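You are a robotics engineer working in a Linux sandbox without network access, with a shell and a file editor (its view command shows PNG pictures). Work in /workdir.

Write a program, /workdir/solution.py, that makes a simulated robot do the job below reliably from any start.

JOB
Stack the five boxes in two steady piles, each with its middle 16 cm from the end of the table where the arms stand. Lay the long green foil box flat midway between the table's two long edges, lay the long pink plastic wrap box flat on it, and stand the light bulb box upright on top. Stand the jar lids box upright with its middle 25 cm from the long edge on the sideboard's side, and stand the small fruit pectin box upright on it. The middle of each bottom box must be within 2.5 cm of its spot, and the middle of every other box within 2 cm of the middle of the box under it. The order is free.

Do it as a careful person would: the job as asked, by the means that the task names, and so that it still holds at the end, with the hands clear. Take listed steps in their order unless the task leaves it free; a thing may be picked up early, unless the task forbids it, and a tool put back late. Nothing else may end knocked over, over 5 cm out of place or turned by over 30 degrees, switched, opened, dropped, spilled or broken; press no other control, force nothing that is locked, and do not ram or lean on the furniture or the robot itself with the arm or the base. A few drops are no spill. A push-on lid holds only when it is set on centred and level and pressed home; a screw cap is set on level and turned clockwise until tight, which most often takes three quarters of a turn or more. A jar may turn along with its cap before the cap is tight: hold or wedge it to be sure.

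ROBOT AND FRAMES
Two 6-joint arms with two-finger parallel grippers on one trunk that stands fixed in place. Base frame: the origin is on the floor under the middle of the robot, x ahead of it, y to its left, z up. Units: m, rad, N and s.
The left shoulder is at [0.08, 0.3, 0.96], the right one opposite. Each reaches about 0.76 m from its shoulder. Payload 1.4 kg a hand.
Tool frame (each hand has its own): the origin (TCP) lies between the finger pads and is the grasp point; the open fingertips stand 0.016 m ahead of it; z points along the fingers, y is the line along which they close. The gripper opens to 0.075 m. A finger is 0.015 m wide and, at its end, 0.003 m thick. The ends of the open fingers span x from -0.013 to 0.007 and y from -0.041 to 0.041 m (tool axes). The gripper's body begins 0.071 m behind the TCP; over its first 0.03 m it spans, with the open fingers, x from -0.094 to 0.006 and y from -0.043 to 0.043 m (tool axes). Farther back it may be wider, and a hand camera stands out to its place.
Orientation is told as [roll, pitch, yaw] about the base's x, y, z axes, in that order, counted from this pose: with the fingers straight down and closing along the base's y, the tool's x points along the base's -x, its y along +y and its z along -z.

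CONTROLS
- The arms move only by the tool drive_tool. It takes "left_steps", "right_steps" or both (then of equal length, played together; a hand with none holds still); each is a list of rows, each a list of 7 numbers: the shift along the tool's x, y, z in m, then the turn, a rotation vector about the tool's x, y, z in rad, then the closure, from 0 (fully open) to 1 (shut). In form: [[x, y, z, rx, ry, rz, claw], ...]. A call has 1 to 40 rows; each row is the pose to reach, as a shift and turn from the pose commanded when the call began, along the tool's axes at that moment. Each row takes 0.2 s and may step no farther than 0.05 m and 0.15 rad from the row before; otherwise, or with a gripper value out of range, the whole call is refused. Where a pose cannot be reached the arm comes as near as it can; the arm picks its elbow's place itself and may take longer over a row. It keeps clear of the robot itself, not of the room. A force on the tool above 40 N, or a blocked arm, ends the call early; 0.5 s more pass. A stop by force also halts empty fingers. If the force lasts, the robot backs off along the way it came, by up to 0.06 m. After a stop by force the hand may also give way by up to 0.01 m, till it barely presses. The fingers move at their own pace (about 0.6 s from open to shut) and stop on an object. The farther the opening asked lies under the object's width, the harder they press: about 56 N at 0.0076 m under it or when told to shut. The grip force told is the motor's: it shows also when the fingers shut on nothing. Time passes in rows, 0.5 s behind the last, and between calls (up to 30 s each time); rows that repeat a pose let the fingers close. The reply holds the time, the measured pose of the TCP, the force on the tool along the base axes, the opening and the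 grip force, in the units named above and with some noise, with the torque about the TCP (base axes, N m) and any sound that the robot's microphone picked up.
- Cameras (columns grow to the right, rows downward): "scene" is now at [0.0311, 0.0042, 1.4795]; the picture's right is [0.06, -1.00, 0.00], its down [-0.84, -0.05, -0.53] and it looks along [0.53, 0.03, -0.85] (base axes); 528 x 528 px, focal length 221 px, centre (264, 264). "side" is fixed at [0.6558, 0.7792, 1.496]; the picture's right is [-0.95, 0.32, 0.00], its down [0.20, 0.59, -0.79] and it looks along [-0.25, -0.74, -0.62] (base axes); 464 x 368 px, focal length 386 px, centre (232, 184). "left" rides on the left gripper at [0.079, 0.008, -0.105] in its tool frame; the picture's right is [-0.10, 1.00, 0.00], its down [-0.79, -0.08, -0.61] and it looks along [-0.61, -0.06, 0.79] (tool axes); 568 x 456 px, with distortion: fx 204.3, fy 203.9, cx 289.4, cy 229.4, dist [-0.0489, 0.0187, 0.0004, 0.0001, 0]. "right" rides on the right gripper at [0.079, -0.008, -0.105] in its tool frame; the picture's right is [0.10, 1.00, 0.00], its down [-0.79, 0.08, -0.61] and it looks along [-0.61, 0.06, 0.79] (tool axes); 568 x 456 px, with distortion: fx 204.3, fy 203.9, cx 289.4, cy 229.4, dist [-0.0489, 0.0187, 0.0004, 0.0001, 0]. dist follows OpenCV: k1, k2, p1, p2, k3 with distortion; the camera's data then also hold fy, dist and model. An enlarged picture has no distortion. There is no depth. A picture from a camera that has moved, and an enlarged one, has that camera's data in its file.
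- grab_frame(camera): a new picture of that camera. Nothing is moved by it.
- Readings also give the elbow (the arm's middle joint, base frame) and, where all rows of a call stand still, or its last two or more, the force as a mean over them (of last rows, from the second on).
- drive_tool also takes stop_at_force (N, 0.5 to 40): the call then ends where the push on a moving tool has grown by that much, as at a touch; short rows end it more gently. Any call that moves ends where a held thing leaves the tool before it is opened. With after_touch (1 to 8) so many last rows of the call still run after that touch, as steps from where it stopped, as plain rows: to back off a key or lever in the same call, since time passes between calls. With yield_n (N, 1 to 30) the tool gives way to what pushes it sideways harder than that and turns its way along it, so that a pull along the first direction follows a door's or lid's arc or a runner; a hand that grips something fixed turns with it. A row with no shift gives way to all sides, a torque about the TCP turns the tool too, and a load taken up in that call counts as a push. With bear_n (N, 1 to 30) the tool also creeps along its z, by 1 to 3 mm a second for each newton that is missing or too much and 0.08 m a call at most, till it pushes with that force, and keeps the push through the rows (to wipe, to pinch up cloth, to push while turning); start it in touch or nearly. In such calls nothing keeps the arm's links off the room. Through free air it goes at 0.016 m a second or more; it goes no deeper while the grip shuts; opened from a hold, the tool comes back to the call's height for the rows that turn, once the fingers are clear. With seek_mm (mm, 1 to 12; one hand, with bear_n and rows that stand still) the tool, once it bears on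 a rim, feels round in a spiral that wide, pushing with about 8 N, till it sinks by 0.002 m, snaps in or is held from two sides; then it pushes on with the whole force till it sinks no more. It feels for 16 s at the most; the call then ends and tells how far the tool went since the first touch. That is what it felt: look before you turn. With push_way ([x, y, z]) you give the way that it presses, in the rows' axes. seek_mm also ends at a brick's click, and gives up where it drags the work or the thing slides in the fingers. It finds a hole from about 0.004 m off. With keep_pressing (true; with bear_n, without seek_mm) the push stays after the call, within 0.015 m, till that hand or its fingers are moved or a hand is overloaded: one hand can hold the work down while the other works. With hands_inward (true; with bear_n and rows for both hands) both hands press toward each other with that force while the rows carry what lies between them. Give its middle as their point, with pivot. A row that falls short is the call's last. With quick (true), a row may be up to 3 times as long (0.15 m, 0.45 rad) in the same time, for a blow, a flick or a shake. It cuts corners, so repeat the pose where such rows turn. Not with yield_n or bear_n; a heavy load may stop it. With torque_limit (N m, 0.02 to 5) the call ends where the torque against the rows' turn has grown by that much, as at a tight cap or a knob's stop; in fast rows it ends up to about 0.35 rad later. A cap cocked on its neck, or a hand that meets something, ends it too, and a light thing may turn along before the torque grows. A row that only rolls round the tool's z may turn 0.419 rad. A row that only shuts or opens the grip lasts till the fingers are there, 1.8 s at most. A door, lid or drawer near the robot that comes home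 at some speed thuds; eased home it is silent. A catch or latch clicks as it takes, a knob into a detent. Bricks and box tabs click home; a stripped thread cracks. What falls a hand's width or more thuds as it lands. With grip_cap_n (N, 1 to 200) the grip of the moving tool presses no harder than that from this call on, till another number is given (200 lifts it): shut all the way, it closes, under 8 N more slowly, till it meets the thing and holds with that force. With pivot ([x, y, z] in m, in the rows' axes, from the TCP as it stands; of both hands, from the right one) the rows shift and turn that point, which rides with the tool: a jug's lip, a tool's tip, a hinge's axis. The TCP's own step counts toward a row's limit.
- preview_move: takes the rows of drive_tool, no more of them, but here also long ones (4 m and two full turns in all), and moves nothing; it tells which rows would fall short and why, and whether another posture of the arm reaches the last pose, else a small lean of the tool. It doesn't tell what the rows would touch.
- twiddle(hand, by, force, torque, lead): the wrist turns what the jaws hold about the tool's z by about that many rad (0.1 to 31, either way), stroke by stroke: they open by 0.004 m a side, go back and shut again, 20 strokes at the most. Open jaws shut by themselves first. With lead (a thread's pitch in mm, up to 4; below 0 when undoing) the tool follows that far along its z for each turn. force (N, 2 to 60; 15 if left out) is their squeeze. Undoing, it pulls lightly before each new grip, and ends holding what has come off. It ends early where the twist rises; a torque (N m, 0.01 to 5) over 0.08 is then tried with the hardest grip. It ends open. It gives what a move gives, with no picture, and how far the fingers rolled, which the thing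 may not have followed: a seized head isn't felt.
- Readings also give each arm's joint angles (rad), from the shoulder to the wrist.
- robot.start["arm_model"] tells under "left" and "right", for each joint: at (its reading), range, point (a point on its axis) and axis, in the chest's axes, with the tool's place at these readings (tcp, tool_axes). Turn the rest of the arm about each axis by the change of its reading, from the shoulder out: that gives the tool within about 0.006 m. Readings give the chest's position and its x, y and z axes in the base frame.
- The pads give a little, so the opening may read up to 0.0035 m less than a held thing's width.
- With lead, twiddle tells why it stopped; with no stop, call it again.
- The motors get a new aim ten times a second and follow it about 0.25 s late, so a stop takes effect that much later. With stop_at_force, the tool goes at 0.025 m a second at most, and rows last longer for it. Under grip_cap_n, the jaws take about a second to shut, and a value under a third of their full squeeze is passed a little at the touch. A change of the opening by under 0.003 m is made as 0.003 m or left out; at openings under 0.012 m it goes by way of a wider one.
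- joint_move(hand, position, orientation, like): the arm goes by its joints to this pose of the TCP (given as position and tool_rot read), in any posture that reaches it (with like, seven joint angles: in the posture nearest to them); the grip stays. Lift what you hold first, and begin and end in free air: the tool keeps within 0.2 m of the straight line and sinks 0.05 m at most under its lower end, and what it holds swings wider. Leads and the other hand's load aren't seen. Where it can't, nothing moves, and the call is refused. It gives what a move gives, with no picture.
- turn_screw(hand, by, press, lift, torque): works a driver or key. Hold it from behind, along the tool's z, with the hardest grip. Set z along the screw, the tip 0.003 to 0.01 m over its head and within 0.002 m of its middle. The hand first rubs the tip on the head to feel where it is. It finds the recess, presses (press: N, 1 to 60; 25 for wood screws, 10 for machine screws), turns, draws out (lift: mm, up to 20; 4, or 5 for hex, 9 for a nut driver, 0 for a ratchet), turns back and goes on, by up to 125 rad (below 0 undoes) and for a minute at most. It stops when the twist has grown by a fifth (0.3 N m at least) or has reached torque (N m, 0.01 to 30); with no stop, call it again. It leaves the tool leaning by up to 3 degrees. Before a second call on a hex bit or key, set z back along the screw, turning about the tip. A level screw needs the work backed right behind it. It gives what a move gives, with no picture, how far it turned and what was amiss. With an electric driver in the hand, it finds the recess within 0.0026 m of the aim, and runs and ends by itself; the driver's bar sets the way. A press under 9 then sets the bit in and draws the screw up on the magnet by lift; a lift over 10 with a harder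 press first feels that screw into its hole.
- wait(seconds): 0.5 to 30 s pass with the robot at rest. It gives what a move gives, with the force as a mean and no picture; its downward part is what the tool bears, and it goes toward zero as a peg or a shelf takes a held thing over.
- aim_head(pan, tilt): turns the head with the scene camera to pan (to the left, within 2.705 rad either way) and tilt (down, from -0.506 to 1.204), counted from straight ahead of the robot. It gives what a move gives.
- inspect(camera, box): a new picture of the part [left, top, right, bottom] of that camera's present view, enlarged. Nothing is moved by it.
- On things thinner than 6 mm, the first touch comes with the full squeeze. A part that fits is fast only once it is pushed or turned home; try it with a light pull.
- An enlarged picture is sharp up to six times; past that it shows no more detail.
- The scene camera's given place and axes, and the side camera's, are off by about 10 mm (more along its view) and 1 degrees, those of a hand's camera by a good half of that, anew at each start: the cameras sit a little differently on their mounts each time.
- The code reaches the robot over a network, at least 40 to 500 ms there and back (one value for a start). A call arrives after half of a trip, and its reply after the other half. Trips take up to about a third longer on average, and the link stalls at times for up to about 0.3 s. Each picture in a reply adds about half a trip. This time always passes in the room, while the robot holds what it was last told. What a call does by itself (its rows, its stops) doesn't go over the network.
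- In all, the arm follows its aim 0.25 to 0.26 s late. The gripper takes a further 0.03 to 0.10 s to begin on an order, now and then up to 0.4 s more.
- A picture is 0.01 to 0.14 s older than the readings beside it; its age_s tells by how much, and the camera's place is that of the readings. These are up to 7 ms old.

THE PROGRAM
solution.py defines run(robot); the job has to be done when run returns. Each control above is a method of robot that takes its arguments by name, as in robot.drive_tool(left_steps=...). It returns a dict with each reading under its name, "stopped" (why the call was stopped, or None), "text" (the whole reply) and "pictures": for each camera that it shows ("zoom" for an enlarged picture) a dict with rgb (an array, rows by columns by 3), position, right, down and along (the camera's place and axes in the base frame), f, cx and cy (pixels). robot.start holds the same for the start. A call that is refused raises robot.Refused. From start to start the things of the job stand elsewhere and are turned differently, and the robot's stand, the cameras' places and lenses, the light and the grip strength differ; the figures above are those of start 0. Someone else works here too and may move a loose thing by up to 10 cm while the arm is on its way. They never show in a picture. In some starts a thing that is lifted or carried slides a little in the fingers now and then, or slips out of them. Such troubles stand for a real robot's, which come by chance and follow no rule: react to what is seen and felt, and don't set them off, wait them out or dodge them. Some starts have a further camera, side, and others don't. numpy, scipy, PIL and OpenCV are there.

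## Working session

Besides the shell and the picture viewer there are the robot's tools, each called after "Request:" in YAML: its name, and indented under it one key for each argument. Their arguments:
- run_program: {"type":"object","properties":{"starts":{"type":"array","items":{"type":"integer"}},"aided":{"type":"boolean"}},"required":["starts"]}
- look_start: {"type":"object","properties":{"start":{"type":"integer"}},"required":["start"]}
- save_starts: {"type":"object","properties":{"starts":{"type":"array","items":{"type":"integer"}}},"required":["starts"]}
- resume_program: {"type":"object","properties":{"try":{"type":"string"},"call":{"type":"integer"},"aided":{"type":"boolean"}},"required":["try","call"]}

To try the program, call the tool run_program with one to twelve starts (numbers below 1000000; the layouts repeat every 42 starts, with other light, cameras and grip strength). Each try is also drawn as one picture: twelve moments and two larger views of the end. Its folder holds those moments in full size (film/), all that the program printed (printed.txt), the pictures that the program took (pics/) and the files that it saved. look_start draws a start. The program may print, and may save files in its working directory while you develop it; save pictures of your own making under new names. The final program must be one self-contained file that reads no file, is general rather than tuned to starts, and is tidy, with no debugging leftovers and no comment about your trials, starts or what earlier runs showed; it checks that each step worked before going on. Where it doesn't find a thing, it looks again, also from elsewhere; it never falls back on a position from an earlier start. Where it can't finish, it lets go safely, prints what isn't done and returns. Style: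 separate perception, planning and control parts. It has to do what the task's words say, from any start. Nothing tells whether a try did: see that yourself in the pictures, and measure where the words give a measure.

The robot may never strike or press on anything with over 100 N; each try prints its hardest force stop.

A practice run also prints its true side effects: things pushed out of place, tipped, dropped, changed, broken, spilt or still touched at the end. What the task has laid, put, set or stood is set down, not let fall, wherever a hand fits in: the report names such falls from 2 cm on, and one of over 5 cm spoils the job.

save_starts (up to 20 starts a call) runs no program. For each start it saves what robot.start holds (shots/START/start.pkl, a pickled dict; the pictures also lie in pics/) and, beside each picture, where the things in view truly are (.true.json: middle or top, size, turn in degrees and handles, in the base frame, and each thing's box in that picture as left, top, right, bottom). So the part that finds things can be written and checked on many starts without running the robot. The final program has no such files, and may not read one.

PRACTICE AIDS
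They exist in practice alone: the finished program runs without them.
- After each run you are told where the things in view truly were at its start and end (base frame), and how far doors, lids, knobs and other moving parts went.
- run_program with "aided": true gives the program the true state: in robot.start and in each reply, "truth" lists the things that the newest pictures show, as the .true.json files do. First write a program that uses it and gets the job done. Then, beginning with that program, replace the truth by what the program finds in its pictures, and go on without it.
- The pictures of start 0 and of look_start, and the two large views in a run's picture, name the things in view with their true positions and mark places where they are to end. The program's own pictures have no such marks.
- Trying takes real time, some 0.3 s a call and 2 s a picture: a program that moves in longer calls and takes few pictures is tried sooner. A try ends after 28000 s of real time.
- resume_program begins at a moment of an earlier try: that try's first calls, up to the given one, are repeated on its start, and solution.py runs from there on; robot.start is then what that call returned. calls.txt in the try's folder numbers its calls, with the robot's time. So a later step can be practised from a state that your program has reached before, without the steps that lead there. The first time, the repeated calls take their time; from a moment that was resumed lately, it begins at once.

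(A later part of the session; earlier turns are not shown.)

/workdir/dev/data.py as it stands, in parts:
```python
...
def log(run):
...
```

```bash
cd /workdir; cat src/d_eyes.py
```

```text
def best_distinct(poses, scores, count, apart):
    """The best-scored poses, leaving out those close to a better one."""
    chosen = []
    for i in np.argsort(-scores)[:400]:
        if len(chosen) < count and all(norm(unscrew(inv(T) @ poses[i]) * [1, 1, 1, 0.05, 0.05, 0.05]) > apart
                                       for T in chosen):
            chosen.append(poses[i])
    return chosen


def skeleton(name):
    """Points along a box's edges and its middle line."""
    ticks = [np.linspace(-h, h, int(np.ceil(h / 0.0126)) + 1) for h in HALF[name]]
    points = np.stack(grid(*ticks), axis=1)
    return np.vstack([points[(np.abs(points) > HALF[name] - 1e-9).sum(axis=1) >= 2], np.outer(ticks[0], (1, 0, 0))])


SKELETON = {name: skeleton(name) for name in BOXES}


def corners(name, T, margin):
    return apply(T, np.stack(grid(*[(-h, h) for h in HALF[name] + margin]), axis=1))


def gap_between(name, T, other, U):
    """Distance between two boxes, below zero where they overlap."""
    return np.minimum(box_distance(apply(T, SKELETON[name]), U, HALF[other]).min(axis=-1),
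                      box_distance(apply(inv(T) @ U, SKELETON[other]), np.eye(4), HALF[name]).min(axis=-1))


RACK = np.stack(grid((0.004,), (-0.03, 0.03), (-0.065, -0.085)), axis=1)      # what drives the fingers
HEAD_POSES = ((0.15, 0.95), (0.0, 0.85), (0.3, 1.05), (0.1, 0.75))


class Eyes:
    """Takes pictures and keeps the belief in step with them."""

    def __init__(self, robot, belief):
        self.robot, self.belief, self.rng = robot, belief, np.random.default_rng(0)
        self.gains = {camera: white_balance(camera, robot.start['pictures'][camera]) for camera in ('scene', *SIDES)}
        self.whole = {}     # each camera's latest whole picture

    # ---- pictures

    def _view(self, camera, picture):
        """A view in which the robot's own parts do not count."""
        belief, view = self.belief, View(picture, self.gains[camera])
        view.camera = camera
        if camera == 'scene':
            belief.head = camera_pose(picture)
            parts, extra = belief.robot_parts('left') + belief.robot_parts('right'), 0.006
        else:
            belief.read_tool(camera, camera_pose(picture) @ inv(belief.mount[camera]))
            rack = apply(belief.hand(camera), RACK), np.full(len(RACK), 0.004)
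            parts, extra = belief.robot_parts(camera)[:3] + [rack], 0.0015
        into_camera = inv(belief.camera(camera))
        for centres, radii in parts:
            view.cover(apply(into_camera, centres), radii + extra)
        return view

    def snapshot(self, camera):
        self.whole[camera] = self._view(camera, self.robot.grab_frame(camera=camera)['pictures'][camera])
        return self.whole[camera]

    def close_up(self, points, camera='scene'):
        """An enlarged part of a camera's picture that holds these points."""
        pixels = self.whole[camera].pixels(apply(inv(self.belief.camera(camera)), points))
        size = self.whole[camera].valid.shape[::-1]
        half = np.clip(np.ptp(pixels, axis=0).max() / 2 + 10, min(size) / 12, min(size) / 2)
        middle = np.clip((pixels.min(axis=0) + pixels.max(axis=0)) / 2, half, size - half)
        box = [int(v) for v in (*(middle - half), *(middle + half))]
        return self._view(camera, self.robot.inspect(camera=camera, box=box)['pictures']['zoom'])

    def close_up_of(self, *names, margin=0.02):
        return self.close_up(np.vstack([corners(name, self.belief.thing(name), margin) for name in names]))

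    def overview(self, right=-0.52, left=0.52):
        """The near part of the table, or a strip of it."""
        x, y, z = grid((-0.03 - HALF['table'][0], 0.6 - HALF['table'][0]), (right, left), (0, 0.12))
        return self.close_up(apply(self.belief.thing('table'), np.stack([x, y, z], axis=1)))

    # ---- following what is known

    def observe(self, view, with_table=False, tries=1):
        """Fit all known things to a view, fuse those that fit, and return every sighting."""
        names = [name for name in self.belief.anchor if with_table or name != 'table']
        if not names:
            return {}
        poses, spread = self.belief.expect(view.camera, names)
        spread = spread + np.diag(([0.001] * 3 + [0.01] * 3) * len(names)) ** 2
        sightings = max((track(view, poses, spread, self.rng) for _ in range(tries)),
                        key=lambda fit: sum(s.seen * s.share for s in fit.values()))
        good = {name: s for name, s in sightings.items() if s.good}
        if len(good) >= (1 if tries == 1 else 2):
            self.belief.fuse(view.camera, good)
            return sightings
        return sightings if tries == 1 else {}

    def calibrate_mount(self, side):
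        """Find a hand camera's true place from the open fingers in its picture."""
        belief = self.belief
        picture = self.robot.inspect(camera=side, box=[170, 130, 410, 322])['pictures']['zoom']
        belief.mount.setdefault(side, inv(belief.arms[side].forward(belief.joints[side])) @ camera_pose(picture))
        poses, spread = belief.expect(side, [side])
        view = View(picture, self.gains[side])
        sighting = max((track(view, {'fingers': poses[side]}, spread, self.rng)['fingers'] for _ in range(3)),
                       key=lambda s: s.share)
        if sighting.share > 0.7:
            belief.fuse(side, {side: sighting})
        return sighting.share > 0.7

    # ---- finding what is not

    def find_table(self, view):
        """Find the table's near end against the floor, then slide it along until the long edges fit too."""
        belief, into_camera = self.belief, inv(self.belief.camera('scene'))
        end, y, yaw = grid(np.arange(0.15, 0.65, 0.01), np.arange(-0.4, 0.41, 0.04), np.radians(np.arange(-15, 16)))
        ends = pose(turn(2, yaw), np.stack([end, y, 0 * y + TABLE_HEIGHT], axis=1))
        strip = np.stack(grid((0.0, 0.02, 0.05, 0.09), np.linspace(-0.46, 0.46, 24), (0.0,)), axis=1)
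        wood = view.blurred(WOOD, 1.0)
        beyond, before = (view.lookup(wood, view.pixels(apply(into_camera @ ends, points))).mean(axis=1)
                          for points in (strip, -strip - [0.02, 0, 0]))
        rough = ends[(beyond - before).argmax()] @ pose(p=HALF['table'] * [1, 0, -1])
        fits = []
        for slide in np.arange(-0.21, 0.22, 0.03):
            T = rough @ pose(p=(0, slide, 0))
            belief.put('table', T, spread_of(T, 0.02, 0.003, 1e-4, 0.02))
            fits.append((track(view, *belief.expect('scene', ['table']), self.rng)['table'], T))
        sighting, T = max(fits, key=lambda fit: fit[0].share)
        belief.forget('table')
        if sighting.share > 0.45:
            belief.put('table', T, spread_of(T, 0.05, 0.003, 1e-4, 0.05))
            belief.fuse('scene', {'table': sighting})
        return 'table' in belief.anchor

    def _guesses(self, view, name, fallen, near):
        """Poses in which a box might rest, on the table or on another box, where its paint shows."""
        things = self.belief.things()
        x, y = grid(np.arange(-0.03, 0.62, 0.008) - HALF['table'][0], np.arange(-0.48, 0.481, 0.008))
        spots = apply(things['table'], np.stack([x, y, 0 * x], axis=1))
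        spots[:, 2] = TABLE_HEIGHT
        if near is not None:
            spots = spots[norm(spots[:, :2] - near[:2]) < 0.15]
        for other in sorted(set(things) - {name, 'table'}, key=lambda n: top_of(n, things[n])):
            if other not in self.belief.holder:
                above = np.column_stack([spots[:, :2], np.full(len(spots), place(things[other])[2])])
                spots[box_distance(above, things[other], HALF[other]) < 0, 2] = top_of(other, things[other])
        faces = [(0, 0.0, 180)] if not fallen else [(1, np.pi / 2, 360), (0, np.pi / 2, 360), (0, np.pi, 180)]
        into_camera, paint, guesses = inv(self.belief.camera(view.camera)), view.blurred(PAINT[name], 3), []
        for axis, angle, span in faces:
            lying = pose(turn(axis, angle))
            height = resting_frame(name, lying)[1][2]
            tops = apply(into_camera, spots + 2 * height * UP)
            pixels = view.pixels(tops)
            shown = (view.lookup(paint, pixels) > 0.25) | (view.lookup(view.valid, pixels) == 0) & (near is not None)
            yaws = np.radians(np.arange(0, span, 6 if HALF[name][0] > 0.1 else 12))
            guesses.append((pose(turn(2, yaws)[:, None], spots[shown] + height * UP) @ lying).reshape(-1, 4, 4))
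        return np.concatenate(guesses)

    def _fit(self, view, name, T):
        """The sighting of a box that may rest at about this pose, and its pose by that sighting."""
        camera, spread = self.belief.camera(view.camera), spread_of(T, 0.007, 0.003, 0.02, 0.08)
        others = {other: inv(camera) @ U for other, U in self.belief.things().items()}
        sighting = track(view, {name: inv(camera) @ T}, spread, self.rng, others)[name]
        return sighting, levelled(name, camera @ sighting.fitted, bottom_of(name, T))

    def _candidates(self, view, name, fallen, near):
        guesses = self._guesses(view, name, fallen, near)
        if not len(guesses):
            return []
        scores = contrast(view, name, inv(self.belief.camera(view.camera)) @ guesses)
        fits = [self._fit(view, name, T) for T in best_distinct(guesses, scores, 8, 0.02)]
        return [(sighting.share, name, T) for sighting, T in fits if sighting.good and sighting.seen > 100]

    def find(self, view, names, fallen=False, near=None):
        """Search a view for these boxes, trying the best fits first in a close-up. Returns those found."""
        belief, found, tried = self.belief, set(), []
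        candidates = [c for name in names for c in self._candidates(view, name, fallen, near)]
        for _, name, T in sorted(candidates, key=lambda candidate: -candidate[0]):
            taken = [(n, belief.thing(n)) for n in belief.boxes() if n in found or n not in names]
            if (name in found or any(gap_between(name, T, n, U) < -0.008 for n, U in taken)
                    or any(n == name and distance(T, U) < 0.008 for n, U in tried)):
                continue
            tried.append((name, T))
            sighting, T = self._fit(self.close_up(corners(name, T, 0.02), view.camera), name, T)
            if sighting.sure:
                belief.put(name, T, resting_spread(T, 0.02, 0.15))
                belief.fuse(view.camera, {name: sighting})
                found.add(name)
        return found

    def search_view(self, view):
        """Search a view for all boxes whose places are not known, standing or fallen."""
        for fallen in (False, True, False):
            self.find(view, self.belief.missing(), fallen)

    # ---- looking round

    def locate_table(self):
        """Find the table and confirm it in an enlarged picture, turning the head if need be."""
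        for pan, tilt in HEAD_POSES:
            self.belief.read(self.robot.aim_head(pan=pan, tilt=tilt))
            view = self.snapshot('scene')
            if self.find_table(view):
                self.observe(view, with_table=True)
                if self.observe(self.overview(), with_table=True)['table'].good:
                    return True
        return False

    def survey(self, closely=()):
        """With the arms out of the way, confirm each box where it is thought to be or find it anew."""
        belief = self.belief
        for name in belief.boxes():
            belief.loosen(name, spread_of(belief.thing(name), 0.002, 0.0005, 0.005, 0.02))
        overview = self.overview()
        confirmed = self._confirmed(overview, with_table=True) - set(closely)
        for name in belief.boxes():
            if name not in confirmed:
                confirmed |= self._confirmed(self.close_up_of(name))
        layout = Layout(belief.things())
        for name in belief.boxes():
            if name not in confirmed and not confirmed & set(layout.resting_on(name)):
                belief.forget(name)
        self.search_view(overview)
        for middle in (0.0, 0.3, -0.3):
            if belief.missing():
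                self.search_view(self.overview(middle - 0.22, middle + 0.22))

    def _confirmed(self, view, with_table=False):
        return {name for name, s in self.observe(view, with_table).items() if s.good and s.seen > 150}

    def glance(self, side, around=()):
        """Look with a hand's camera, and with the head's around some boxes.

        Returns the boxes that were seen, and those that should have been but were not.
        """
        belief, held = self.belief, self.belief.held_by(side)
        views = [self.snapshot(side)] + ([self.close_up_of(*around, margin=0.08)] if around else [])
        seen, missed = set(), set()
        if held:
            belief.loosen(held, sliding_spread(belief.in_hand(held), 0.002, 0.03, 0.0005))
            for view in views:
                self._follow_slide(view, held)
        for view in views:
            sightings = self.observe(view)
            seen |= {name for name, s in sightings.items() if s.good}
            missed |= {name for name, s in sightings.items() if s.missed}
        for name in sorted(missed - seen - {held}) if around else ():
            for fallen in (False, True):
                if name not in seen:
                    seen |= self.find(views[-1], [name], fallen, near=place(belief.thing(name)))
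        return seen, missed - seen

    def _follow_slide(self, view, name):
        """If a held box does not fit well where it was, seek it as far as it may have slid and swung."""
        belief, side, held = self.belief, self.belief.holder[name], self.belief.in_hand(name)
        others, hand = belief.expect(view.camera, belief.boxes())[0], inv(belief.camera(view.camera)) @ belief.hand(side)
        spread = belief.expect(view.camera, [name])[1] + np.diag([0.001] * 3 + [0.01] * 3) ** 2
        as_it_was = track(view, {name: hand @ held}, spread, self.rng, others)[name]
        if as_it_was.share > 0.85:
            return
        down = unit(-belief.hand(side)[2, :3] * [1, 0, 1])
        fall, drift, swing = grid(np.arange(-0.016, 0.045, 0.004), np.arange(-0.016, 0.017, 0.004),
                                  np.radians(np.arange(-24, 25, 3)))
        guesses = pose(turn(1, swing), np.outer(fall, down) + np.outer(drift, np.cross(down, (0, 1, 0)))) @ held
        spread = spread + sliding_spread(held, 0.003, 0.04, 0.002)
        fits = [track(view, {name: hand @ T}, spread, self.rng, others)[name]
                for T in [held, *best_distinct(guesses, contrast(view, name, hand @ guesses), 5, 0.006)]]
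        best = max(fits, key=lambda s: s.share * (s.seen > 0.5 * as_it_was.seen))
        if best.good and best.share > max(0.7, as_it_was.share + 0.1):
            T = inv(hand) @ best.fitted
            belief.put(name, T, sliding_spread(T, 0.004, 0.05, 0.002), side)
```

```bash
cd /workdir; cat src/b_outline.py; cat dev/rec.py
```

```text
# ======================================================================================
# Perception
# ======================================================================================

GREEN, PINK, CREAM, WOOD, GREY = range(5)
PAINT = {'foil': GREEN, 'wrap': PINK, 'bulbs': CREAM, 'lids': CREAM, 'pectin': CREAM, 'table': WOOD}
BAND = 0.19     # share of a cream box's height that its dark band takes, at the top
SHADE = 75      # brightness under which an edge may well not show


def paints(rgb):
    """How well each pixel fits each paint, from 0 to 1."""
    def above(value, width):
        return np.clip(0.5 + value / (2 * width), 0, 1)

    c = np.log(cv2.GaussianBlur(rgb, (0, 0), 0.7) + 6)
    red, blue, light = c[..., 0] - c[..., 1], c[..., 2] - c[..., 1], c[..., 1]
    shade = above(4.5 - light, 0.25)
    green = (above(0.055 + 0.13 * shade * above(-0.6 - blue, 0.1) - red, 0.04)
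             * above(-0.2 - blue, 0.1) * above(light - 3.4, 0.2))
    pink = np.maximum(above(red - 0.12, 0.06) * above(blue - 0.02 + 0.2 * above(red - 0.5, 0.15), 0.04),
                      above(red - 0.42, 0.05) * above(blue + 0.75 * red - 0.14, 0.04) * above(0.85 - red, 0.1))
    cream = (above(0.29 + 0.1 * (1 - shade) - red, 0.05) * above(red + 0.07, 0.04) * above(blue + 0.47, 0.06)
             * above(light - 4.55, 0.15) * (1 - pink))
    wood = above(red - 0.15, 0.05) * above(red + blue + 0.08, 0.05) * above(4.9 - light, 0.2) * (1 - pink)
    grey = above(4.55 - light, 0.2) * above(0.3 - red, 0.1)
    return np.dstack([green, pink * above(light - 3.3, 0.2), cream, wood, grey])


def sample(image, pixels):
    """Interpolated values of an image of up to four channels."""
    flat = pixels.reshape(len(pixels), -1, 2).astype(np.float32)
    values = cv2.remap(image, flat[..., 0], flat[..., 1], cv2.INTER_LINEAR)
    return values.reshape(pixels.shape[:-1] + image.shape[2:])


def camera_pose(picture):
    return pose(orthonormal(np.array([picture[k] for k in ('right', 'down', 'along')]).T), picture['position'])


def white_balance(camera, picture):
    """Gains that undo a camera's colour cast, from the robot's own grey in its picture: shelf or wrist."""
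    view = View(picture)
    if camera == 'scene':
        shelf = np.stack(grid(np.linspace(0.02, 0.12, 10), np.linspace(-0.18, 0.18, 30), (0.89,)), axis=1)
        pixels, usual = view.pixels(apply(inv(camera_pose(picture)), shelf)), (80.5, 73.0, 65.5)
    else:
        pixels, usual = view.centre + np.stack(grid(range(-25, 26, 2), range(160, 211, 2)), axis=1), (55.0, 46.5, 39.5)
    gains = usual / np.maximum(np.median(view.lookup(view.rgb, pixels), axis=0), 1)
    return np.clip(gains / gains[1], 0.6, 1.6) * np.clip(gains[1] ** 0.5, 0.75, 1.35)


class View:
    """A picture without distortion or colour cast, its paints, and a mask of the pixels that count."""

    def __init__(self, picture, gains=np.ones(3)):
        self.f = picture['f']
        self.centre = np.array([picture['cx'], picture['cy']]) - 0.5
        rgb = np.minimum(picture['rgb'] * gains, 255 * gains.min()).astype(np.float32)
        self.valid = np.ones(rgb.shape[:2], np.float32)
        if 'dist' in picture:
            lens, pinhole = (np.array([[self.f, 0, self.centre[0]], [0, fy, self.centre[1]], [0, 0, 1]])
                             for fy in (picture['fy'], self.f))
            rgb, self.valid = (cv2.undistort(image, lens, np.array(picture['dist'], float), None, pinhole)
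                               for image in (rgb, self.valid))
        self.rgb = cv2.GaussianBlur(rgb, (0, 0), 0.6)
        self.paints, self.pairs = paints(rgb), {}

    def pixels(self, points):
        return points[..., :2] / np.maximum(points[..., 2:], 1e-3) * self.f + self.centre

    def lookup(self, image, pixels):
        height, width = self.valid.shape
        return image[np.clip(pixels[..., 1] + 0.5, 0, height - 1).astype(int),
                     np.clip(pixels[..., 0] + 0.5, 0, width - 1).astype(int)]

    def cover(self, centres, radii):
        """Take the convex hull of some balls out of the pixels that count."""
        ring = turn(2, np.arange(8) * np.pi / 4)[:, :, 0]
        points = (centres[:, None] + radii[:, None, None] * ring).reshape(-1, 3)
        points = points[points[:, 2] > 0.01]
        if len(points):
            hull = cv2.convexHull(np.clip(self.pixels(points), -5000, 5000).astype(np.int32))
            cv2.fillConvexPoly(self.valid, hull, 0)

    def own_and_foreign(self, paint):
        """A paint, and the paints that rule it out."""
        if paint not in self.pairs:
            foreign = self.paints[..., [other for other in (GREEN, PINK, WOOD) if other != paint]]
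            self.pairs[paint] = np.dstack([self.paints[..., paint], foreign.max(axis=2)])
        return self.pairs[paint]

    def blurred(self, paint, sigma):
        def blur(image):
            return cv2.GaussianBlur(image, (0, 0), sigma, borderType=cv2.BORDER_CONSTANT)
        return blur(self.paints[..., paint] * self.valid) / (blur(self.valid) + 1e-3)

    def slopes(self, paint, sigma):
        down, right = np.gradient(self.blurred(paint, sigma))
        slopes = np.dstack([right, down]) * (2.5 * sigma * self.valid[..., None])
        slopes[[0, -1]] = slopes[:, [0, -1]] = 0
        return slopes


class Outline:
    """Short pieces of the borders of a thing's painted faces, in the thing's frame."""

    def __init__(self, borders, paint, spacing):
        """A border: its ends, its face's normal and width, the way out of that face,
        and whether the next face has the same paint."""
        pieces = []
        for start, end, face, width, out, joined in borders:
            count = int(np.ceil(norm(end - start) / spacing))
            along = (end - start) / count
            pieces += [(start + along * (i + 0.5), along, face, width, out, joined) for i in range(count)]
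        self.point, self.along, self.face, self.width, self.out, self.joined = map(np.array, zip(*pieces))
        self.paint = paint

    @classmethod
    def of_box(cls, name):
        half = HALF[name] - (0.002 * (1 - UP) if name == 'table' else 0.0003)      # edges are rounded
        basis, banded, borders = np.eye(3), PAINT[name] == CREAM, []
        for a, side_a, b, side_b in zip(*grid(range(3), (-1, 1), range(3), (-1, 1))):
            if a == b:
                continue
            low, high = -half, half - (2 * half[2] * BAND * UP if banded and a != 2 else 0)
            start, end = low.copy(), high.copy()
            start[a] = end[a] = side_a * half[a]
            start[b] = end[b] = high[b] if side_b > 0 else low[b]
            at_top = (a, side_a) == (2, 1) or (b, side_b) == (2, 1)
            borders.append((start, end, side_a * basis[a], high[b] - low[b], side_b * basis[b],
                            not (banded and at_top)))
        return cls(borders, PAINT[name], 0.02 if name == 'table' else 0.006)

    @classmethod
    def of_fingers(cls):
        borders = []
        for side in (1, -1):
            corners = (FINGER_RIM + [0, FULL_OPENING / 2, 0]) * [1, side, 1]
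            towards_camera = unit(np.array([0.08, 0, -0.105]) - corners.mean(axis=0))
            for start, end in zip(corners, corners[1:]):
                out = side * unit(np.cross(end - start, towards_camera))
                borders.append((start, end, towards_camera, 0.02, out, False))
        return cls(borders, GREY, 0.002)


# An open finger's rim as its camera sees it, with y counted from its pad.
FINGER_RIM = np.array([(0.007, 0.0138, -0.03), (0.007, 0.0066, -0.0129), (0.007, 0.0018, 0.0142),
                       (0.0046, 0.0, 0.0166), (-0.008, 0.0, 0.0156), (-0.0363, 0.0, -0.025)])
OUTLINES = {name: Outline.of_box(name) for name in SIZES} | {'fingers': Outline.of_fingers()}


def hidden(points, T, half):
    """Which points, given in the camera's frame, lie behind a box."""
    origin, rays = place(inv(T)), points @ axes(T)
    rays = np.where(np.abs(rays) < 1e-9, 1e-9, rays)
    a, b = (-half - origin) / rays, (half - origin) / rays
    near, far = np.minimum(a, b).max(axis=-1), np.maximum(a, b).min(axis=-1)
    return (near < far) & (near < 0.995) & (far > 0)


class Trace:
    """The pieces of an outline that a view should show; all poses are in the camera's frame."""

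    def __init__(self, view, name, poses):
        outline, T = OUTLINES[name], poses[name]
        X, R = apply(T, outline.point), axes(T)
        pixels = view.pixels(X)
        along = view.pixels(X + outline.along @ R.T / 2) - view.pixels(X - outline.along @ R.T / 2)
        normal = unit(along[:, ::-1] * [1, -1])
        outward = np.sum(normal * (pixels - view.pixels(X - outline.out @ R.T * 0.002)), axis=1) / 0.002
        keep = ((np.sum(X * (outline.face @ R.T), axis=1) < 0) & (X[:, 2] > 0.02)
                & (np.abs(outward) * outline.width > 2))
        faint = np.abs(outward) * outline.width < 5      # on a face seen edge-on, or before the same paint
        for other, U in poses.items():
            if other not in (name, 'table'):
                keep &= ~hidden(X, U, HALF[other])
                faint |= PAINT[other] == outline.paint and hidden(20 * X, U, HALF[other])
        self.paint, self.pose, self.faint = outline.paint, T, faint[keep]
        self.point, self.pixels = outline.point[keep], pixels[keep]
        self.normal, self.length = (normal * np.sign(outward)[:, None])[keep], norm(along)[keep]
        self.crease = (outline.joined & (np.sum(X * (outline.out @ R.T), axis=1) < 0))[keep]
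        self.lengthwise = np.abs(unit(outline.along[keep])[:, 0]) > 0.5

    def jacobian(self, view):
        """How far each piece moves along its normal, in pixels, for a twist of the thing."""
        X = apply(self.pose, self.point)
        depthwise = -np.sum(self.normal * X[:, :2], axis=1, keepdims=True) / X[:, 2:]
        shift = (np.hstack([self.normal, depthwise]) * view.f / X[:, 2:]) @ axes(self.pose)
        return np.hstack([shift, np.cross(self.point, shift)])

    def edges(self, view, reach):
        """For each piece: the offset of the best edge near it, its strength, and how well it is in view."""
        if not len(self.point):
            return np.zeros(0), np.zeros(0), np.zeros(0)
        steps = np.arange(-reach - 4.0, reach + 5.0)
        tangent = self.normal[:, ::-1] * [-1, 1]
        at = (self.pixels[:, None, None] + self.normal[:, None, None] * steps[:, None, None]
              + tangent[:, None, None] * np.array([[-1.5], [0], [1.5]]))
        colour = sample(view.rgb, at).mean(axis=2)
        paint, foreign = sample(view.own_and_foreign(self.paint), at).mean(axis=2).transpose(2, 0, 1)
        valid = sample(view.valid, at).min(axis=2) > 0.9
        valid = valid[:, 2:-6] & valid[:, 6:-2]
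        change = norm(colour[:, 2:] - colour[:, :-2])
        before, here, after = change[:, 2:-4], change[:, 3:-3], change[:, 4:-2]
        likely = paint if self.paint == WOOD else np.maximum(paint, 0.4 * (1 - foreign))      # in shade or glare
        inside = np.maximum(likely[:, 2:-6], likely[:, 1:-7])
        outside = np.minimum(paint[:, 6:-2], paint[:, 7:-1])
        fit = inside * np.select([self.crease[:, None], self.faint[:, None]], [0.5 * outside, 0.5], 1 - 0.7 * outside)
        strength = (here / (here + 25) * fit * valid * (here >= before) * (here > after)
                    * np.exp(-0.5 * (steps[4:-4] / reach) ** 2))
        best = np.arange(len(strength)), strength.argmax(axis=1)
        fine = (before - after)[best] / np.minimum((before - 2 * here + after)[best], -1e-6) / 2
        strength = np.where(strength[best] > 0.1, strength[best], 0)
        in_shade = (strength == 0) & (colour[:, reach + 2:reach + 7].max(axis=(1, 2)) < SHADE)
        in_view = valid[:, reach] * np.where(in_shade | self.faint, 0.25, 1)
        return steps[4:-4][best[1]] + fine * (strength > 0), strength, in_view


@dataclass
class Sighting:
    """What one picture says about one thing."""
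    fitted: np.ndarray      # its likeliest pose in the camera's frame
    pose: np.ndarray        # the same by this picture alone
    cov: np.ndarray
    seen: float             # pixels of outline that should show
    share: float            # of those, the share that does

    @property
    def good(self):
        return self.seen > 40 and self.share > 0.55

    @property
    def sure(self):
        return self.seen > 150 and self.share > 0.66

    @property
    def missed(self):
        return self.seen > 100 and self.share < 0.4


def search(view, poses, spread, rng):
    """Twists that bring the outlines near their paints' borders, from coarse to fine."""
    mean, cov, weight = np.zeros(len(spread)), spread, np.linalg.inv(spread)
    for _ in range(9):
        moved = dict(zip(poses, np.array(list(poses.values())) @ screw(mean.reshape(-1, 6))))
        traces = [Trace(view, name, moved) for name in poses]
        draws = rng.multivariate_normal(mean, cov, 500, method='eigh')
        draws[0] = mean
        twists = draws.reshape(len(draws), -1, 6)
        strays = np.concatenate([((twists[:40, k] - twists[0, k]) @ trace.jacobian(view).T).std(axis=0)
                                 [view.lookup(view.valid, trace.pixels) > 0] for k, trace in enumerate(traces)])
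        if not len(strays) or np.percentile(strays, 70) < 1.5:
            break
        sigma = np.clip(0.6 * np.percentile(strays, 70), 2, 12)
        slopes = {paint: view.slopes(paint, sigma) for paint in {trace.paint for trace in traces}}
        score = -np.sum(draws @ weight * draws, axis=1) / 2
        for k, (T, trace) in enumerate(zip(poses.values(), traces)):
            rim = ~trace.crease
            found = view.lookup(slopes[trace.paint], view.pixels(apply(T @ screw(twists[:, k]), trace.point[rim])))
            score -= np.einsum('mni,ni,n->m', found, trace.normal[rim], np.sqrt(np.minimum(trace.length[rim], 9)) / 2)
        best = draws[np.argsort(-score)[:25]]
        mean, cov = best.mean(axis=0), 0.2 * cov + 1.1 * np.cov(best.T)
    return mean


def track(view, poses, spread, rng, others=None):
    """Fit outlines to a view. spread is the joint covariance of the poses' twists."""
    z, weight = search(view, poses, spread, rng), np.linalg.inv(spread)
    for reach in (6, 4, 3, 2, 2):
        moved = dict(zip(poses, np.array(list(poses.values())) @ screw(z.reshape(-1, 6))))
        traces = [Trace(view, name, (others or {}) | moved) for name in poses]
        found = [(trace.jacobian(view), *trace.edges(view, reach)) for trace in traces]
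        step = np.zeros_like(z)
        for _ in range(4):
            normals, pulls = [], []
            for trace, (J, offset, strength, _), twist in zip(traces, found, step.reshape(-1, 6)):
                trust = strength * np.minimum(trace.length / 6, 1) / (1 + ((offset - J @ twist) / (0.35 * reach)) ** 2)
                normals.append(J.T @ (J * trust[:, None]))
                pulls.append(J.T @ (offset * trust))
            step = np.linalg.solve(block_diag(*normals) + weight, np.concatenate(pulls) - weight @ z)
        z = z + step
    sightings = {}
    for name, trace, (J, offset, strength, in_view), twist, H, pull in zip(
            poses, traces, found, step.reshape(-1, 6), normals, pulls):
        length = np.minimum(trace.length, 12) * in_view * ~trace.crease
        hit = (strength > 0) & (np.abs(offset - J @ twist) < 1.5)
        benefit = 8 + 0.02 * length.sum()
        share = min((length[part] @ hit[part] + benefit) / (length[part].sum() + benefit)
                    for part in (trace.lengthwise, ~trace.lengthwise))
        cov = np.linalg.inv(H + np.diag([1e3] * 3 + [10] * 3))
        depth = np.append(0.003 * place(trace.pose) @ axes(trace.pose), np.zeros(3))
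        sightings[name] = Sighting(
            trace.pose @ screw(twist), trace.pose @ screw(twist + cov @ (pull - H @ twist)),
            4 * cov + np.outer(depth, depth) + np.diag([0.0004] * 3 + [0.003] * 3) ** 2, length.sum(), share)
    return sightings


def contrast(view, name, poses, depth=0.007):
    """For many guessed poses of a thing: how much more of its paint lies inside its outline than outside."""
    outline = OUTLINES[name]
    point, face, out, joined = (a[::3] for a in (outline.point, outline.face, outline.out, outline.joined))
    sigma = max(1.0, 0.6 * depth * view.f / np.median(place(poses)[:, 2]))
    paint = view.blurred(outline.paint, sigma)
    own = paint - sum(view.blurred(other, sigma) for other in (GREEN, PINK) if other != outline.paint)
    scores = []
    for part in np.array_split(poses, len(poses) // 2000 + 1):
        eye = place(inv(part))
        shown = eye @ face.T > np.sum(point * face, axis=1)
        crease = joined & (eye @ out.T > np.sum(point * out, axis=1))
        inner, outer = (view.pixels(apply(part, point + way * depth * out)) for way in (-1, 1))
        shown = shown * view.lookup(view.valid, outer)
        inside, outside = view.lookup(own, inner), view.lookup(paint, outer)
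        score = np.where(crease, 0.3 * inside, inside - outside)
        scores.append(np.sum(score * shown, axis=1) / (shown.sum(axis=1) + 0.15 * len(point)))
    return np.concatenate(scores)

# ---- development recorder ----
import pickle as _pickle, time as _time
_SHORT={'box of aluminum foil':'foil','box of fruit pectin':'pectin','box of jar lids':'lids','box of light bulbs':'bulbs','box of plastic wrap':'wrap'}
class _Recorder:
    def __init__(s,robot):
        s._r=robot; s.start=robot.start; s.Refused=robot.Refused; s._f=open('log.pkl','wb'); s._n=0; s._p=0; s._t=0; s._save('start',{},robot.start)
    def _save(s,name,kw,r):
        if isinstance(r,dict):
            s._t=r.get('t',s._t); s._p+=len(r.get('pictures',{}))
            r=dict(r); r['pictures']={c:{k:v for k,v in p.items() if k!='rgb'} for c,p in r.get('pictures',{}).items()}
        _pickle.dump((name,kw,r),s._f); s._f.flush()
    def __getattr__(s,name):
        def call(**kw):
            try: r=getattr(s._r,name)(**kw)
            except s.Refused as e:
                s._save(name,kw,'REFUSED '+str(e)); raise
            s._n+=1; s._save(name,kw,r); return r
        return call
_run=run
def run(robot):
    t=_time.time(); c=_time.process_time(); rec=_Recorder(robot)
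    with open('sol_used.txt','w') as f: f.write(_VERSION)
    try: _run(rec)
    finally: print(f'[dev] real {_time.time()-t:.0f}s cpu {_time.process_time()-c:.0f}s sim {rec._t:.0f}s calls {rec._n} pics {rec._p}')
```

```bash
cd /workdir; cat dev/cl.py; cat dev/exp.py; cat dev/x.sh; cat dev/replay.py; ls runs | tail -30; cat dev/pics.py; sed -n 70,100p runs/014_start61/calls.txt | cut -c1-150
```

```text
"""cl.py out RUN...: cloth change between the head's close-ups before the grip and after the lift"""
import sys,io,contextlib,numpy as np,cv2,replay,pickle,sol
res=[]
def cloth(rgb):
    c=np.log(rgb+6); red,blue=c[...,0]-c[...,1],c[...,2]-c[...,1]
    return ((red>.06)&(red+blue<-.25)&(c[...,1]>4.2)).astype(np.float32)
for run in sys.argv[2:]:
    st={}
    def hook(S,R,e,view,sg):
        b=e.belief
        if view.camera!='scene': return
        held=next(iter(b.holder),None)
        if not held: st['v']=view; st['c']=b.camera('scene'); st['new']=True; return
        if st['new'] and held in('foil','wrap'):
            c=S.place(b.thing(held)); x,y=np.meshgrid(np.arange(-.25,.25,.002),np.arange(-.25,.25,.002),indexing='ij'); pts=np.dstack([c[0]-x,c[1]-y,0*x+.762])
            o=[]
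            for v in (st['v'],view):
                px=v.pixels(S.apply(S.inv(b.camera('scene')),pts)); ok=S.sample(v.valid,px)>.99
                o.append(((S.sample(cloth(v.rgb),px)>.9)&ok,(S.sample(np.ascontiguousarray(v.paints[...,S.WOOD]),px)>.9)&ok,S.sample(v.rgb,px)*ok[...,None]))
            ch=(o[0][0]&o[1][1])|(o[0][1]&o[1][0]); im=o[1][2][...,::-1].clip(0,255).astype(np.uint8); im[ch]=(255,255,0)
            res.append((im,f'{run[4:]} {held[0]} {ch.sum()*.04:.1f}')); print(run,held,R.i,round(ch.sum()*.04,1),file=sys.stderr,end=' | ')
        st['new']=False
        if held=='lids': raise replay.End
    with contextlib.redirect_stdout(io.StringIO()): replay.replay(run,quiet=True,hook=hook)
pickle.dump(res,open(sys.argv[1],'wb'))
import numpy as np
from scipy.spatial.transform import Rotation
np.set_printoptions(precision=0,suppress=True,linewidth=200)
def run(robot):
    st={'r':robot.start}
    def R(): return Rotation.from_euler('xyz',st['r']['left_tool_rot']).as_matrix()@np.diag([-1.,1,-1])
    def look(tag):
        tr=robot.grab_frame(camera='side' if SIDE else 'scene').get('truth',[])
        o=tag
        for t in tr:
            if t['name']=='woven placemat' and t['centre'][0]<1 and t['centre'][1]<.1: o+=f" corner {np.array(t['own_corners'][2])*1000} mid {np.array(t['centre'])*1000}"
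            if 'foil' in t['name']: o+=f" foil {np.array(t['centre'])*1000} tilt {t['tilt']} yaw {t['yaw']}"
        print(o,'F',np.array(st['r']['left_ft_force']))
    def go(x,y,z,n=None,w=(0,0,0),**k):
        d=np.array([x,y,z])/1000; n=n or int(np.linalg.norm(d)/.008)+2
        rows=[[*(R().T@d*s),*(R().T@np.radians(w)*s),1.0] for s in np.arange(1,n+1)/n]
        st['r']=robot.drive_tool(left_steps=rows,**k); look(f'{x},{y},{z} {w} {st["r"]["stopped"] or ""}')
    look('start')
    exec(PLAN)
SIDE=False
x () 
{ 
    ( cat dev/exp.py;
    echo "PLAN='''$1'''" ) > solution.py
}
"""replay.py RUN [from to] [-i call,call]  re-runs the program on a logged try and prints beliefs against truth"""
import sys,importlib,os,numpy as np,cv2,data
from mont import mont
sys.path.insert(0,'/workdir/dev/vers')
np.set_printoptions(precision=0,suppress=True,linewidth=220)
class End(Exception): pass
class Replay:
    class Refused(Exception): pass
    def __init__(s,run,last):
        s.L=data.log(run); s.i=0; s.last=last; s.start=s.fill(s.L[0][2]); s.truth={}; s.div=False
    def fill(s,r):
        r=dict(r); r['pictures']={c:data.load(p) for c,p in r['pictures'].items()}; return r
    def __getattr__(s,name):
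        def call(**kw):
            s.i+=1
            if s.i>=len(s.L) or s.i>s.last: raise End
            n,k,r=s.L[s.i]
            if n!=name: print('DIVERGED',s.i,n,name); raise End
            if isinstance(r,str): raise s.Refused(r)
            if r['pictures']: s.truth={data.short[t['name']]:t for t in r.get('truth',[]) if t['name'] in data.short}
            if r.get('stopped') or r.get('heard'): print(s.i,'STOP',(r['stopped'] or '')[:110],r.get('heard'))
            return s.fill(r)
        return call
def draw(S,v,poses,scale=1):
    im=cv2.resize(np.clip(v.rgb[...,::-1],0,255).astype(np.uint8),None,fx=scale,fy=scale,interpolation=cv2.INTER_CUBIC)
    im[cv2.resize(v.valid,None,fx=scale,fy=scale)<.5,0]=140
    for n in poses:
        t=S.Trace(v,n,poses); d,s,seen=t.edges(v,2)
        for p,a,b,c in zip(t.pixels,d,s,seen):
            if np.abs(p).max()<2000: cv2.circle(im,tuple(int(v) for v in ((p+.5)*scale-.5)*8),11,(0,255,0) if b>0 and abs(a)<1.5 else (0,0,255) if c else (255,255,0),-1,cv2.LINE_AA,3)
    return im
def replay(run,first=0,last=10**6,show=(),module=None,quiet=False,hook=None):
    f=f'/workdir/runs/{run}/sol_used.txt'
    S=importlib.import_module(module or open(f).read().strip()); R=Replay(run,last); ims=[]; labels=[]; saved=[]
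    def patch(cls,name,fn):
        old=getattr(cls,name); saved.append((cls,name,old)); setattr(cls,name,lambda *a,**k: fn(old,*a,**k))
    def observe(old,e,view,*a,**k):
        pre=e.belief.expect(view.camera,e.belief.boxes())[0] if R.i in show and e.belief.boxes() else None
        sg=old(e,view,*a,**k); b=e.belief
        if hook: hook(S,R,e,view,sg)
        if R.i>=first and not quiet:
            o=[]
            for n,x in sg.items():
                if x.seen>40:
                    t=R.truth.get(n); T=b.thing(n); s=f"{n[0]}{'*' if n in b.holder else ''}{x.seen:.0f}/{x.share*100:.0f}"
                    if t and n!='table' and (n in b.holder or not x.good): s+=f"{(S.place(T)-t['centre'])*1000}t{np.degrees(np.arccos(min(1,T[2,2]))):.0f}/{t.get('tilt')}"
                    o.append(s)
            print(R.i,view.camera[0],' '.join(o))
        if R.i in show:
            ims.append(draw(S,view,{n:x.fitted for n,x in sg.items()} or pre or {})); labels.append(R.i)
        return sg
    patch(S.Eyes,'observe',observe)
    def carry(old,j,*a):
        m=a[-1]
        if R.i>=first and not quiet:
            T=j.belief.thing(m.name); G=S.inv(S.resting_frame(m.name,T)[0])@m.grasp
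            print(f'== {R.i} {m.name} {m.side} tilt {np.degrees(np.arccos(-G[2,2])):.0f} off {G[0,3]*1000:.0f} open {m.opening*1000:.0f} cost {m.cost:.1f} from {S.place(T)*1000} to {S.place(m.target)*1000}')
        return old(j,*a)
    patch(S.Job,'carry_out',carry)
    def feel(old,h,goal,*a,**k):
        r=old(h,goal,*a,**k)
        if R.i>=first and not quiet:
            n=h.belief.held_by(h.side); T=h.pose(); s=f'{R.i} feel miss {(S.place(T)-S.place(goal))*1000} {np.degrees(S.norm(S.rotvec(S.axes(T)@S.axes(goal).T))):.1f}deg F {np.array(R.L[R.i][2][h.side+"_ft_force"])}'
            if n: U=h.belief.thing(n); s+=f' gap {(S.bottom_of(n,U)-h.planner.layout().floor_under(n,U))*1000:.1f}'
            print(s)
        return r
    patch(S.Hand,'feel_towards',feel)
    def find(old,e,view,names,*a,**k):
        r=old(e,view,names,*a,**k)
        if names and R.i>=first and not quiet: print(R.i,'find',view.camera,list(names),a,list(k),'->',{n:S.place(e.belief.thing(n))*1000 for n in r})
        return r
    patch(S.Eyes,'find',find)
    try: S.run(R)
    except End: pass
    for c,n,o in saved: setattr(c,n,o)
    if ims: mont(ims,'/workdir/v/m.png',min(3,len(ims)),labels)
if __name__=='__main__':
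    a=sys.argv[1:]; show=(); module=None
    if '-i' in a: k=a.index('-i'); show=[int(x) for x in a[k+1].split(',')]; del a[k:k+2]
    if '-m' in a: k=a.index('-m'); module=a[k+1]; del a[k:k+2]
    replay(a[0],*map(int,a[1:]),show=show,module=module)
013_start10
013_start14
013_start15
013_start16
013_start17
013_start19
013_start22
013_start25
013_start3
013_start45
013_start51
013_start59
014_start27
014_start28
014_start31
014_start32
014_start35
014_start36
014_start37
014_start39
014_start45
014_start59
014_start61
014_start64
015_start61
016_start61
017_start61
018_start61
019_start61
020_start61
"""pics.py RUN call,call [cols] [scale]: raw pictures of these calls"""
import sys,data,cv2
from mont import mont
L=data.log(sys.argv[1]); ims=[]; lab=[]
f=float(sys.argv[4]) if len(sys.argv)>4 else 1
for i in map(int,sys.argv[2].split(',')):
    for c,p in L[i][2]['pictures'].items(): ims.append(cv2.resize(cv2.imread(p['file']),None,fx=f,fy=f,interpolation=cv2.INTER_AREA)); lab.append(i)
mont(ims,'/workdir/v/m.png',int(sys.argv[3]) if len(sys.argv)>3 else 3,lab)
70 127.8 s drive_tool
71 128.6 s joint_move
72 128.7 s inspect
73 129.0 s inspect
74 130.6 s drive_tool
75 134.8 s drive_tool
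76 139.0 s drive_tool
77 139.1 s grab_frame
78 142.3 s drive_tool
79 142.3 s grab_frame
80 142.5 s inspect
81 144.4 s drive_tool
82 147.8 s drive_tool
83 147.9 s grab_frame
84 151.5 s drive_tool
85 152.6 s drive_tool
86 155.0 s drive_tool
87 155.1 s grab_frame
88 155.2 s inspect
89 159.3 s drive_tool
90 159.4 s grab_frame
91 159.5 s inspect
92 162.2 s drive_tool
93 163.5 s drive_tool
94 163.6 s grab_frame
95 165.8 s drive_tool
96 167.0 s drive_tool
97 168.6 s drive_tool
98 169.6 s drive_tool
99 170.5 s drive_tool
100 170.6 s grab_frame
```

```bash
cd /workdir; cat dev/mock.py; cat dev/ed.py; cat dev/show.py; cat dev/mont.py
```

```text
"""kinematic mock: perfect perception, friction, no contact. checks control logic, routes and clearances"""
import sys,time,pickle
import numpy as np, sol, data
from sol import *
np.set_printoptions(precision=3,suppress=True,linewidth=200)
def truepose(n,t): return pose(turn(2,np.radians(t['yaw']+(90 if n in('foil','wrap') else 0))),t['centre'])
def table_of(s):
    t=pickle.load(open('../v/tabs.pkl','rb'))[s%42]
    return np.round(t/.05)*.05
class Robot:
    class Refused(Exception): pass
    def __init__(s,k):
        s.start=data.start(k); s.b=Belief(s.start); s.q=dict(s.b.joints); s.cmd={h:s.b.arms[h].forward(s.q[h]) for h in SIDES}; s.w={h:.075 for h in SIDES}
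        t=table_of(k); s.things={'table':pose(p=(t[0]+.85,t[1],.7475))}
        for n,t in data.truth(k).items():
            if n!='table': s.things[n]=levelled(n,truepose(n,t),.76)
        s.held={}; s.t=0; s.calls=0; s.worst={}; s.phase=''; s.P=Planner(s.b); s.maxh={}
    def reply(s):
        r={'stopped':None}
        for h in SIDES:
            T=s.b.arms[h].forward(s.q[h]); r[h+'_position']=place(T); r[h+'_tool_rot']=tool_rpy(T); r[h+'_gripper_width']=s.w[h]
        return r
    def step(s,h,T):
        a=s.b.arms[h]; q,spare=a.inverse(T)
        if spare<0 or a.room(q)<0: s.worst['UNREACH']=min(spare,a.room(q))
        if h in s.held: q=q+Arm.GIVE*(a.torques(q,MASS[s.held[h][0]],place(s.held[h][1]))-a.torques(q))
        s.q[h]=np.clip(s.q[h],q-Arm.FRICTION,q+Arm.FRICTION); U=a.forward(s.q[h])
        if h in s.held:
            n,G=s.held[h]; d=Layout(s.things).floor_under(n,s.things[n])-lowest_point(n,U@G)
            if 0<d<.03: U=shifted(U,d*UP); s.q[h]=a.inverse(U)[0]
        balls=np.vstack(gripper_parts(s.w[h])); name=None
        if h in s.held:
            name,G=s.held[h]; s.things[name]=U@G
            s.maxh[name]=max(s.maxh.get(name,0),bottom_of(name,s.things[name])-.76)
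            for o,V in s.things.items():
                if o not in(name,'table'):
                    g=gap_between(name,s.things[name],o,V)
                    if SUPPORT[name]!=o and SUPPORT[o]!=name and g<.008: s.worst[name+'-'+o]=min(s.worst.get(name+'-'+o,1),g)
        for o,V in s.things.items():
            if o!=name:
                g=clearance(U,balls,[(V,HALF[o])])
                if g<.002: s.worst[h+'-'+o]=min(s.worst.get(h+'-'+o,1),g)
    def drive_tool(s,left_steps=None,right_steps=None,**kw):
        h='left' if left_steps else 'right'; rows=np.array(left_steps or right_steps); s.calls+=1
        d=np.diff(np.vstack([np.zeros(7),rows]),axis=0)
        if len(rows)>40 or norm(d[:,:3]).max()>.05 or norm(d[:,3:6]).max()>.15: raise s.Refused(f'{len(rows)} {norm(d[:,:3]).max()} {norm(d[:,3:6]).max()}')
        C=s.cmd[h]; w=.075*(1-rows[0,6]); U=s.b.arms[h].forward(s.q[h])
        if w<.001 and h not in s.held:
            for n in BOXES:
                if box_distance(place(U),s.things[n],HALF[n])<0.003:
                    s.b.joints[h]=s.q[h]; s.b.put(n,s.things[n],np.zeros((6,6))); s.held[h]=(n,inv(U)@s.things[n]); s.b.forget(n); s.w[h]=2*resting_frame(n,s.things[n])[1][1]-.002
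            if h not in s.held: s.w[h]=0
        elif w>.001:
            if h in s.held:
                n=s.held.pop(h)[0]; s.things[n]=levelled(n,s.things[n],Layout(s.things).floor_under(n,s.things[n]))
            s.w[h]=w
        for r in rows:
            s.cmd[h]=C@pose(rot(r[3:6]),r[:3]); s.step(h,s.cmd[h]); s.t+=.2
        s.t+=.7; return s.reply()
    def joint_move(s,hand,position,orientation):
        s.cmd[hand]=tool_pose(position,orientation); s.step(hand,s.cmd[hand]); s.t+=1; return s.reply()
class Fake(Eyes):
    def __init__(s,robot,belief): s.robot,s.belief=robot,belief
    def sync(s):
        for n,T in s.robot.things.items():
            h=s.belief.holder.get(n); s.belief.put(n,inv(s.belief.hand(h))@T if h else T,np.zeros((6,6)),h)
    def locate_table(s): s.sync(); return True
    def survey(s,closely=()): s.sync()
    def glance(s,side,around=()): s.sync(); return set(BOXES),set()
    def calibrate_mount(s,side):
        b=s.belief; st=s.robot.start; b.mount[side]=inv(tool_pose(st[side+'_position'],st[side+'_tool_rot']))@camera_pose(st['pictures'][side]); return True
    def snapshot(s,c): return None
    def observe(s,v,**k): return {n:Sighting(0,0,0,500,1) for n in BOXES}
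sol.Eyes=Fake
if __name__=='__main__':
    for k in map(int,sys.argv[1:]):
        r=Robot(k); t0=time.time(); moves=[]
        co=Job.carry_out
        def carry(self,n,m,co=co): moves.append(m.name[0]+m.side[0].upper()+f"{m.cost:.0f}"); return co(self,n,m)
        Job.carry_out=carry; print(k,end=' '); run(r); Job.carry_out=co
        print('   ',' '.join(moves),f'sim {r.t:.0f}s calls {r.calls} cpu {time.time()-t0:.0f}s',{a:round(float(b)*1000,1) for a,b in r.worst.items()},'h',[int(r.maxh.get(n,0)*1000) for n in BOXES],flush=True)
def sub(f,old,new,count=1):
    p='/workdir/src/'+f; s=open(p).read()
    assert old in s,('NOT FOUND',f,old[:60]); open(p,'w').write(s.replace(old,new,count))
def between(f,a,b,new):
    p='/workdir/src/'+f; s=open(p).read(); i=s.index(a); j=s.index(b,i) if b else len(s); open(p,'w').write(s[:i]+new+s[j:])
"""show.py RUN a b: prints calls"""
import sys,data,numpy as np
np.set_printoptions(precision=0,suppress=True,linewidth=220)
L=data.log(sys.argv[1])
for i in range(int(sys.argv[2]),min(len(L),int(sys.argv[3])+1)):
    n,k,r=L[i]
    if isinstance(r,str): print(i,n,r[:150]); continue
    side=next((s for s in('left','right') if s+'_steps' in k or k.get('hand')==s or k.get('camera')==s),None)
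    o=f"{i} {n[:5]} t{r.get('t',0):.1f}"
    if side and side+'_position' in r:
        o+=f" {side[0]} rows{len(k.get(side+'_steps',[]))} p{np.array(r[side+'_position'])*1000} w{r[side+'_gripper_width']*1000:.1f} g{r[side+'_gripper_force']} F{np.array(r[side+'_ft_force'])}"
    o+=' '+str({a:b for a,b in k.items() if a in('grip_cap_n','stop_at_force')} or '')
    if r.get('stopped'): o+=' STOP '+r['stopped'][:70]
    if r.get('heard'): o+=' HEARD '+str(r['heard'])
    if len(sys.argv)>4 and r['pictures']:
        for t in r.get('truth',[]):
            if data.short.get(t['name'])==sys.argv[4]: o+=f" T{np.array(t['centre'])*1000} tilt{t.get('tilt')}"
    print(o)
import sys,cv2,numpy as np
def mont(ims,out,cols=3,labels=None):
    H=max(i.shape[0] for i in ims);W=max(i.shape[1] for i in ims)
    rows=(len(ims)+cols-1)//cols
    M=np.zeros((rows*H,cols*W,3),np.uint8)
    for k,i in enumerate(ims):
        y,x=k//cols*H,k%cols*W
        M[y:y+i.shape[0],x:x+i.shape[1]]=i
        if labels: cv2.putText(M,str(labels[k]),(x+4,y+16),0,.5,(0,255,255),1,cv2.LINE_AA)
    cv2.imwrite(out,M)
if __name__=='__main__':
    mont([cv2.imread(f) for f in sys.argv[3:]],sys.argv[1],int(sys.argv[2]),[f.split('/')[-1] for f in sys.argv[3:]])
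```

```bash
cd /workdir/dev; export OMP_NUM_THREADS=1 OPENBLAS_NUM_THREADS=1; python3 pics.py 014_start61 73,80,88,91 2 0.9; python3 -c "
import data
L=data.log('014_start61')
for i in (73,80,88,91):
    print(i,L[i][1],[ (t['name'],t['centre'],t.get('size')) for t in L[i][2]['truth'] if 'mat' in t['name']][:3])
"
```

```text
73 {'camera': 'scene', 'box': [156, 210, 278, 333]} []
80 {'camera': 'scene', 'box': [215, 203, 406, 395]} [('woven placemat', [0.768, -0.2, 0.762], None)]
88 {'camera': 'scene', 'box': [215, 199, 409, 394]} [('woven placemat', [0.767, -0.199, 0.763], None)]
91 {'camera': 'scene', 'box': [152, 189, 339, 376]} [('woven placemat', [0.729, -0.085, 0.763], None), ('woven placemat', [0.769, 0.4, 0.762], None)]
```

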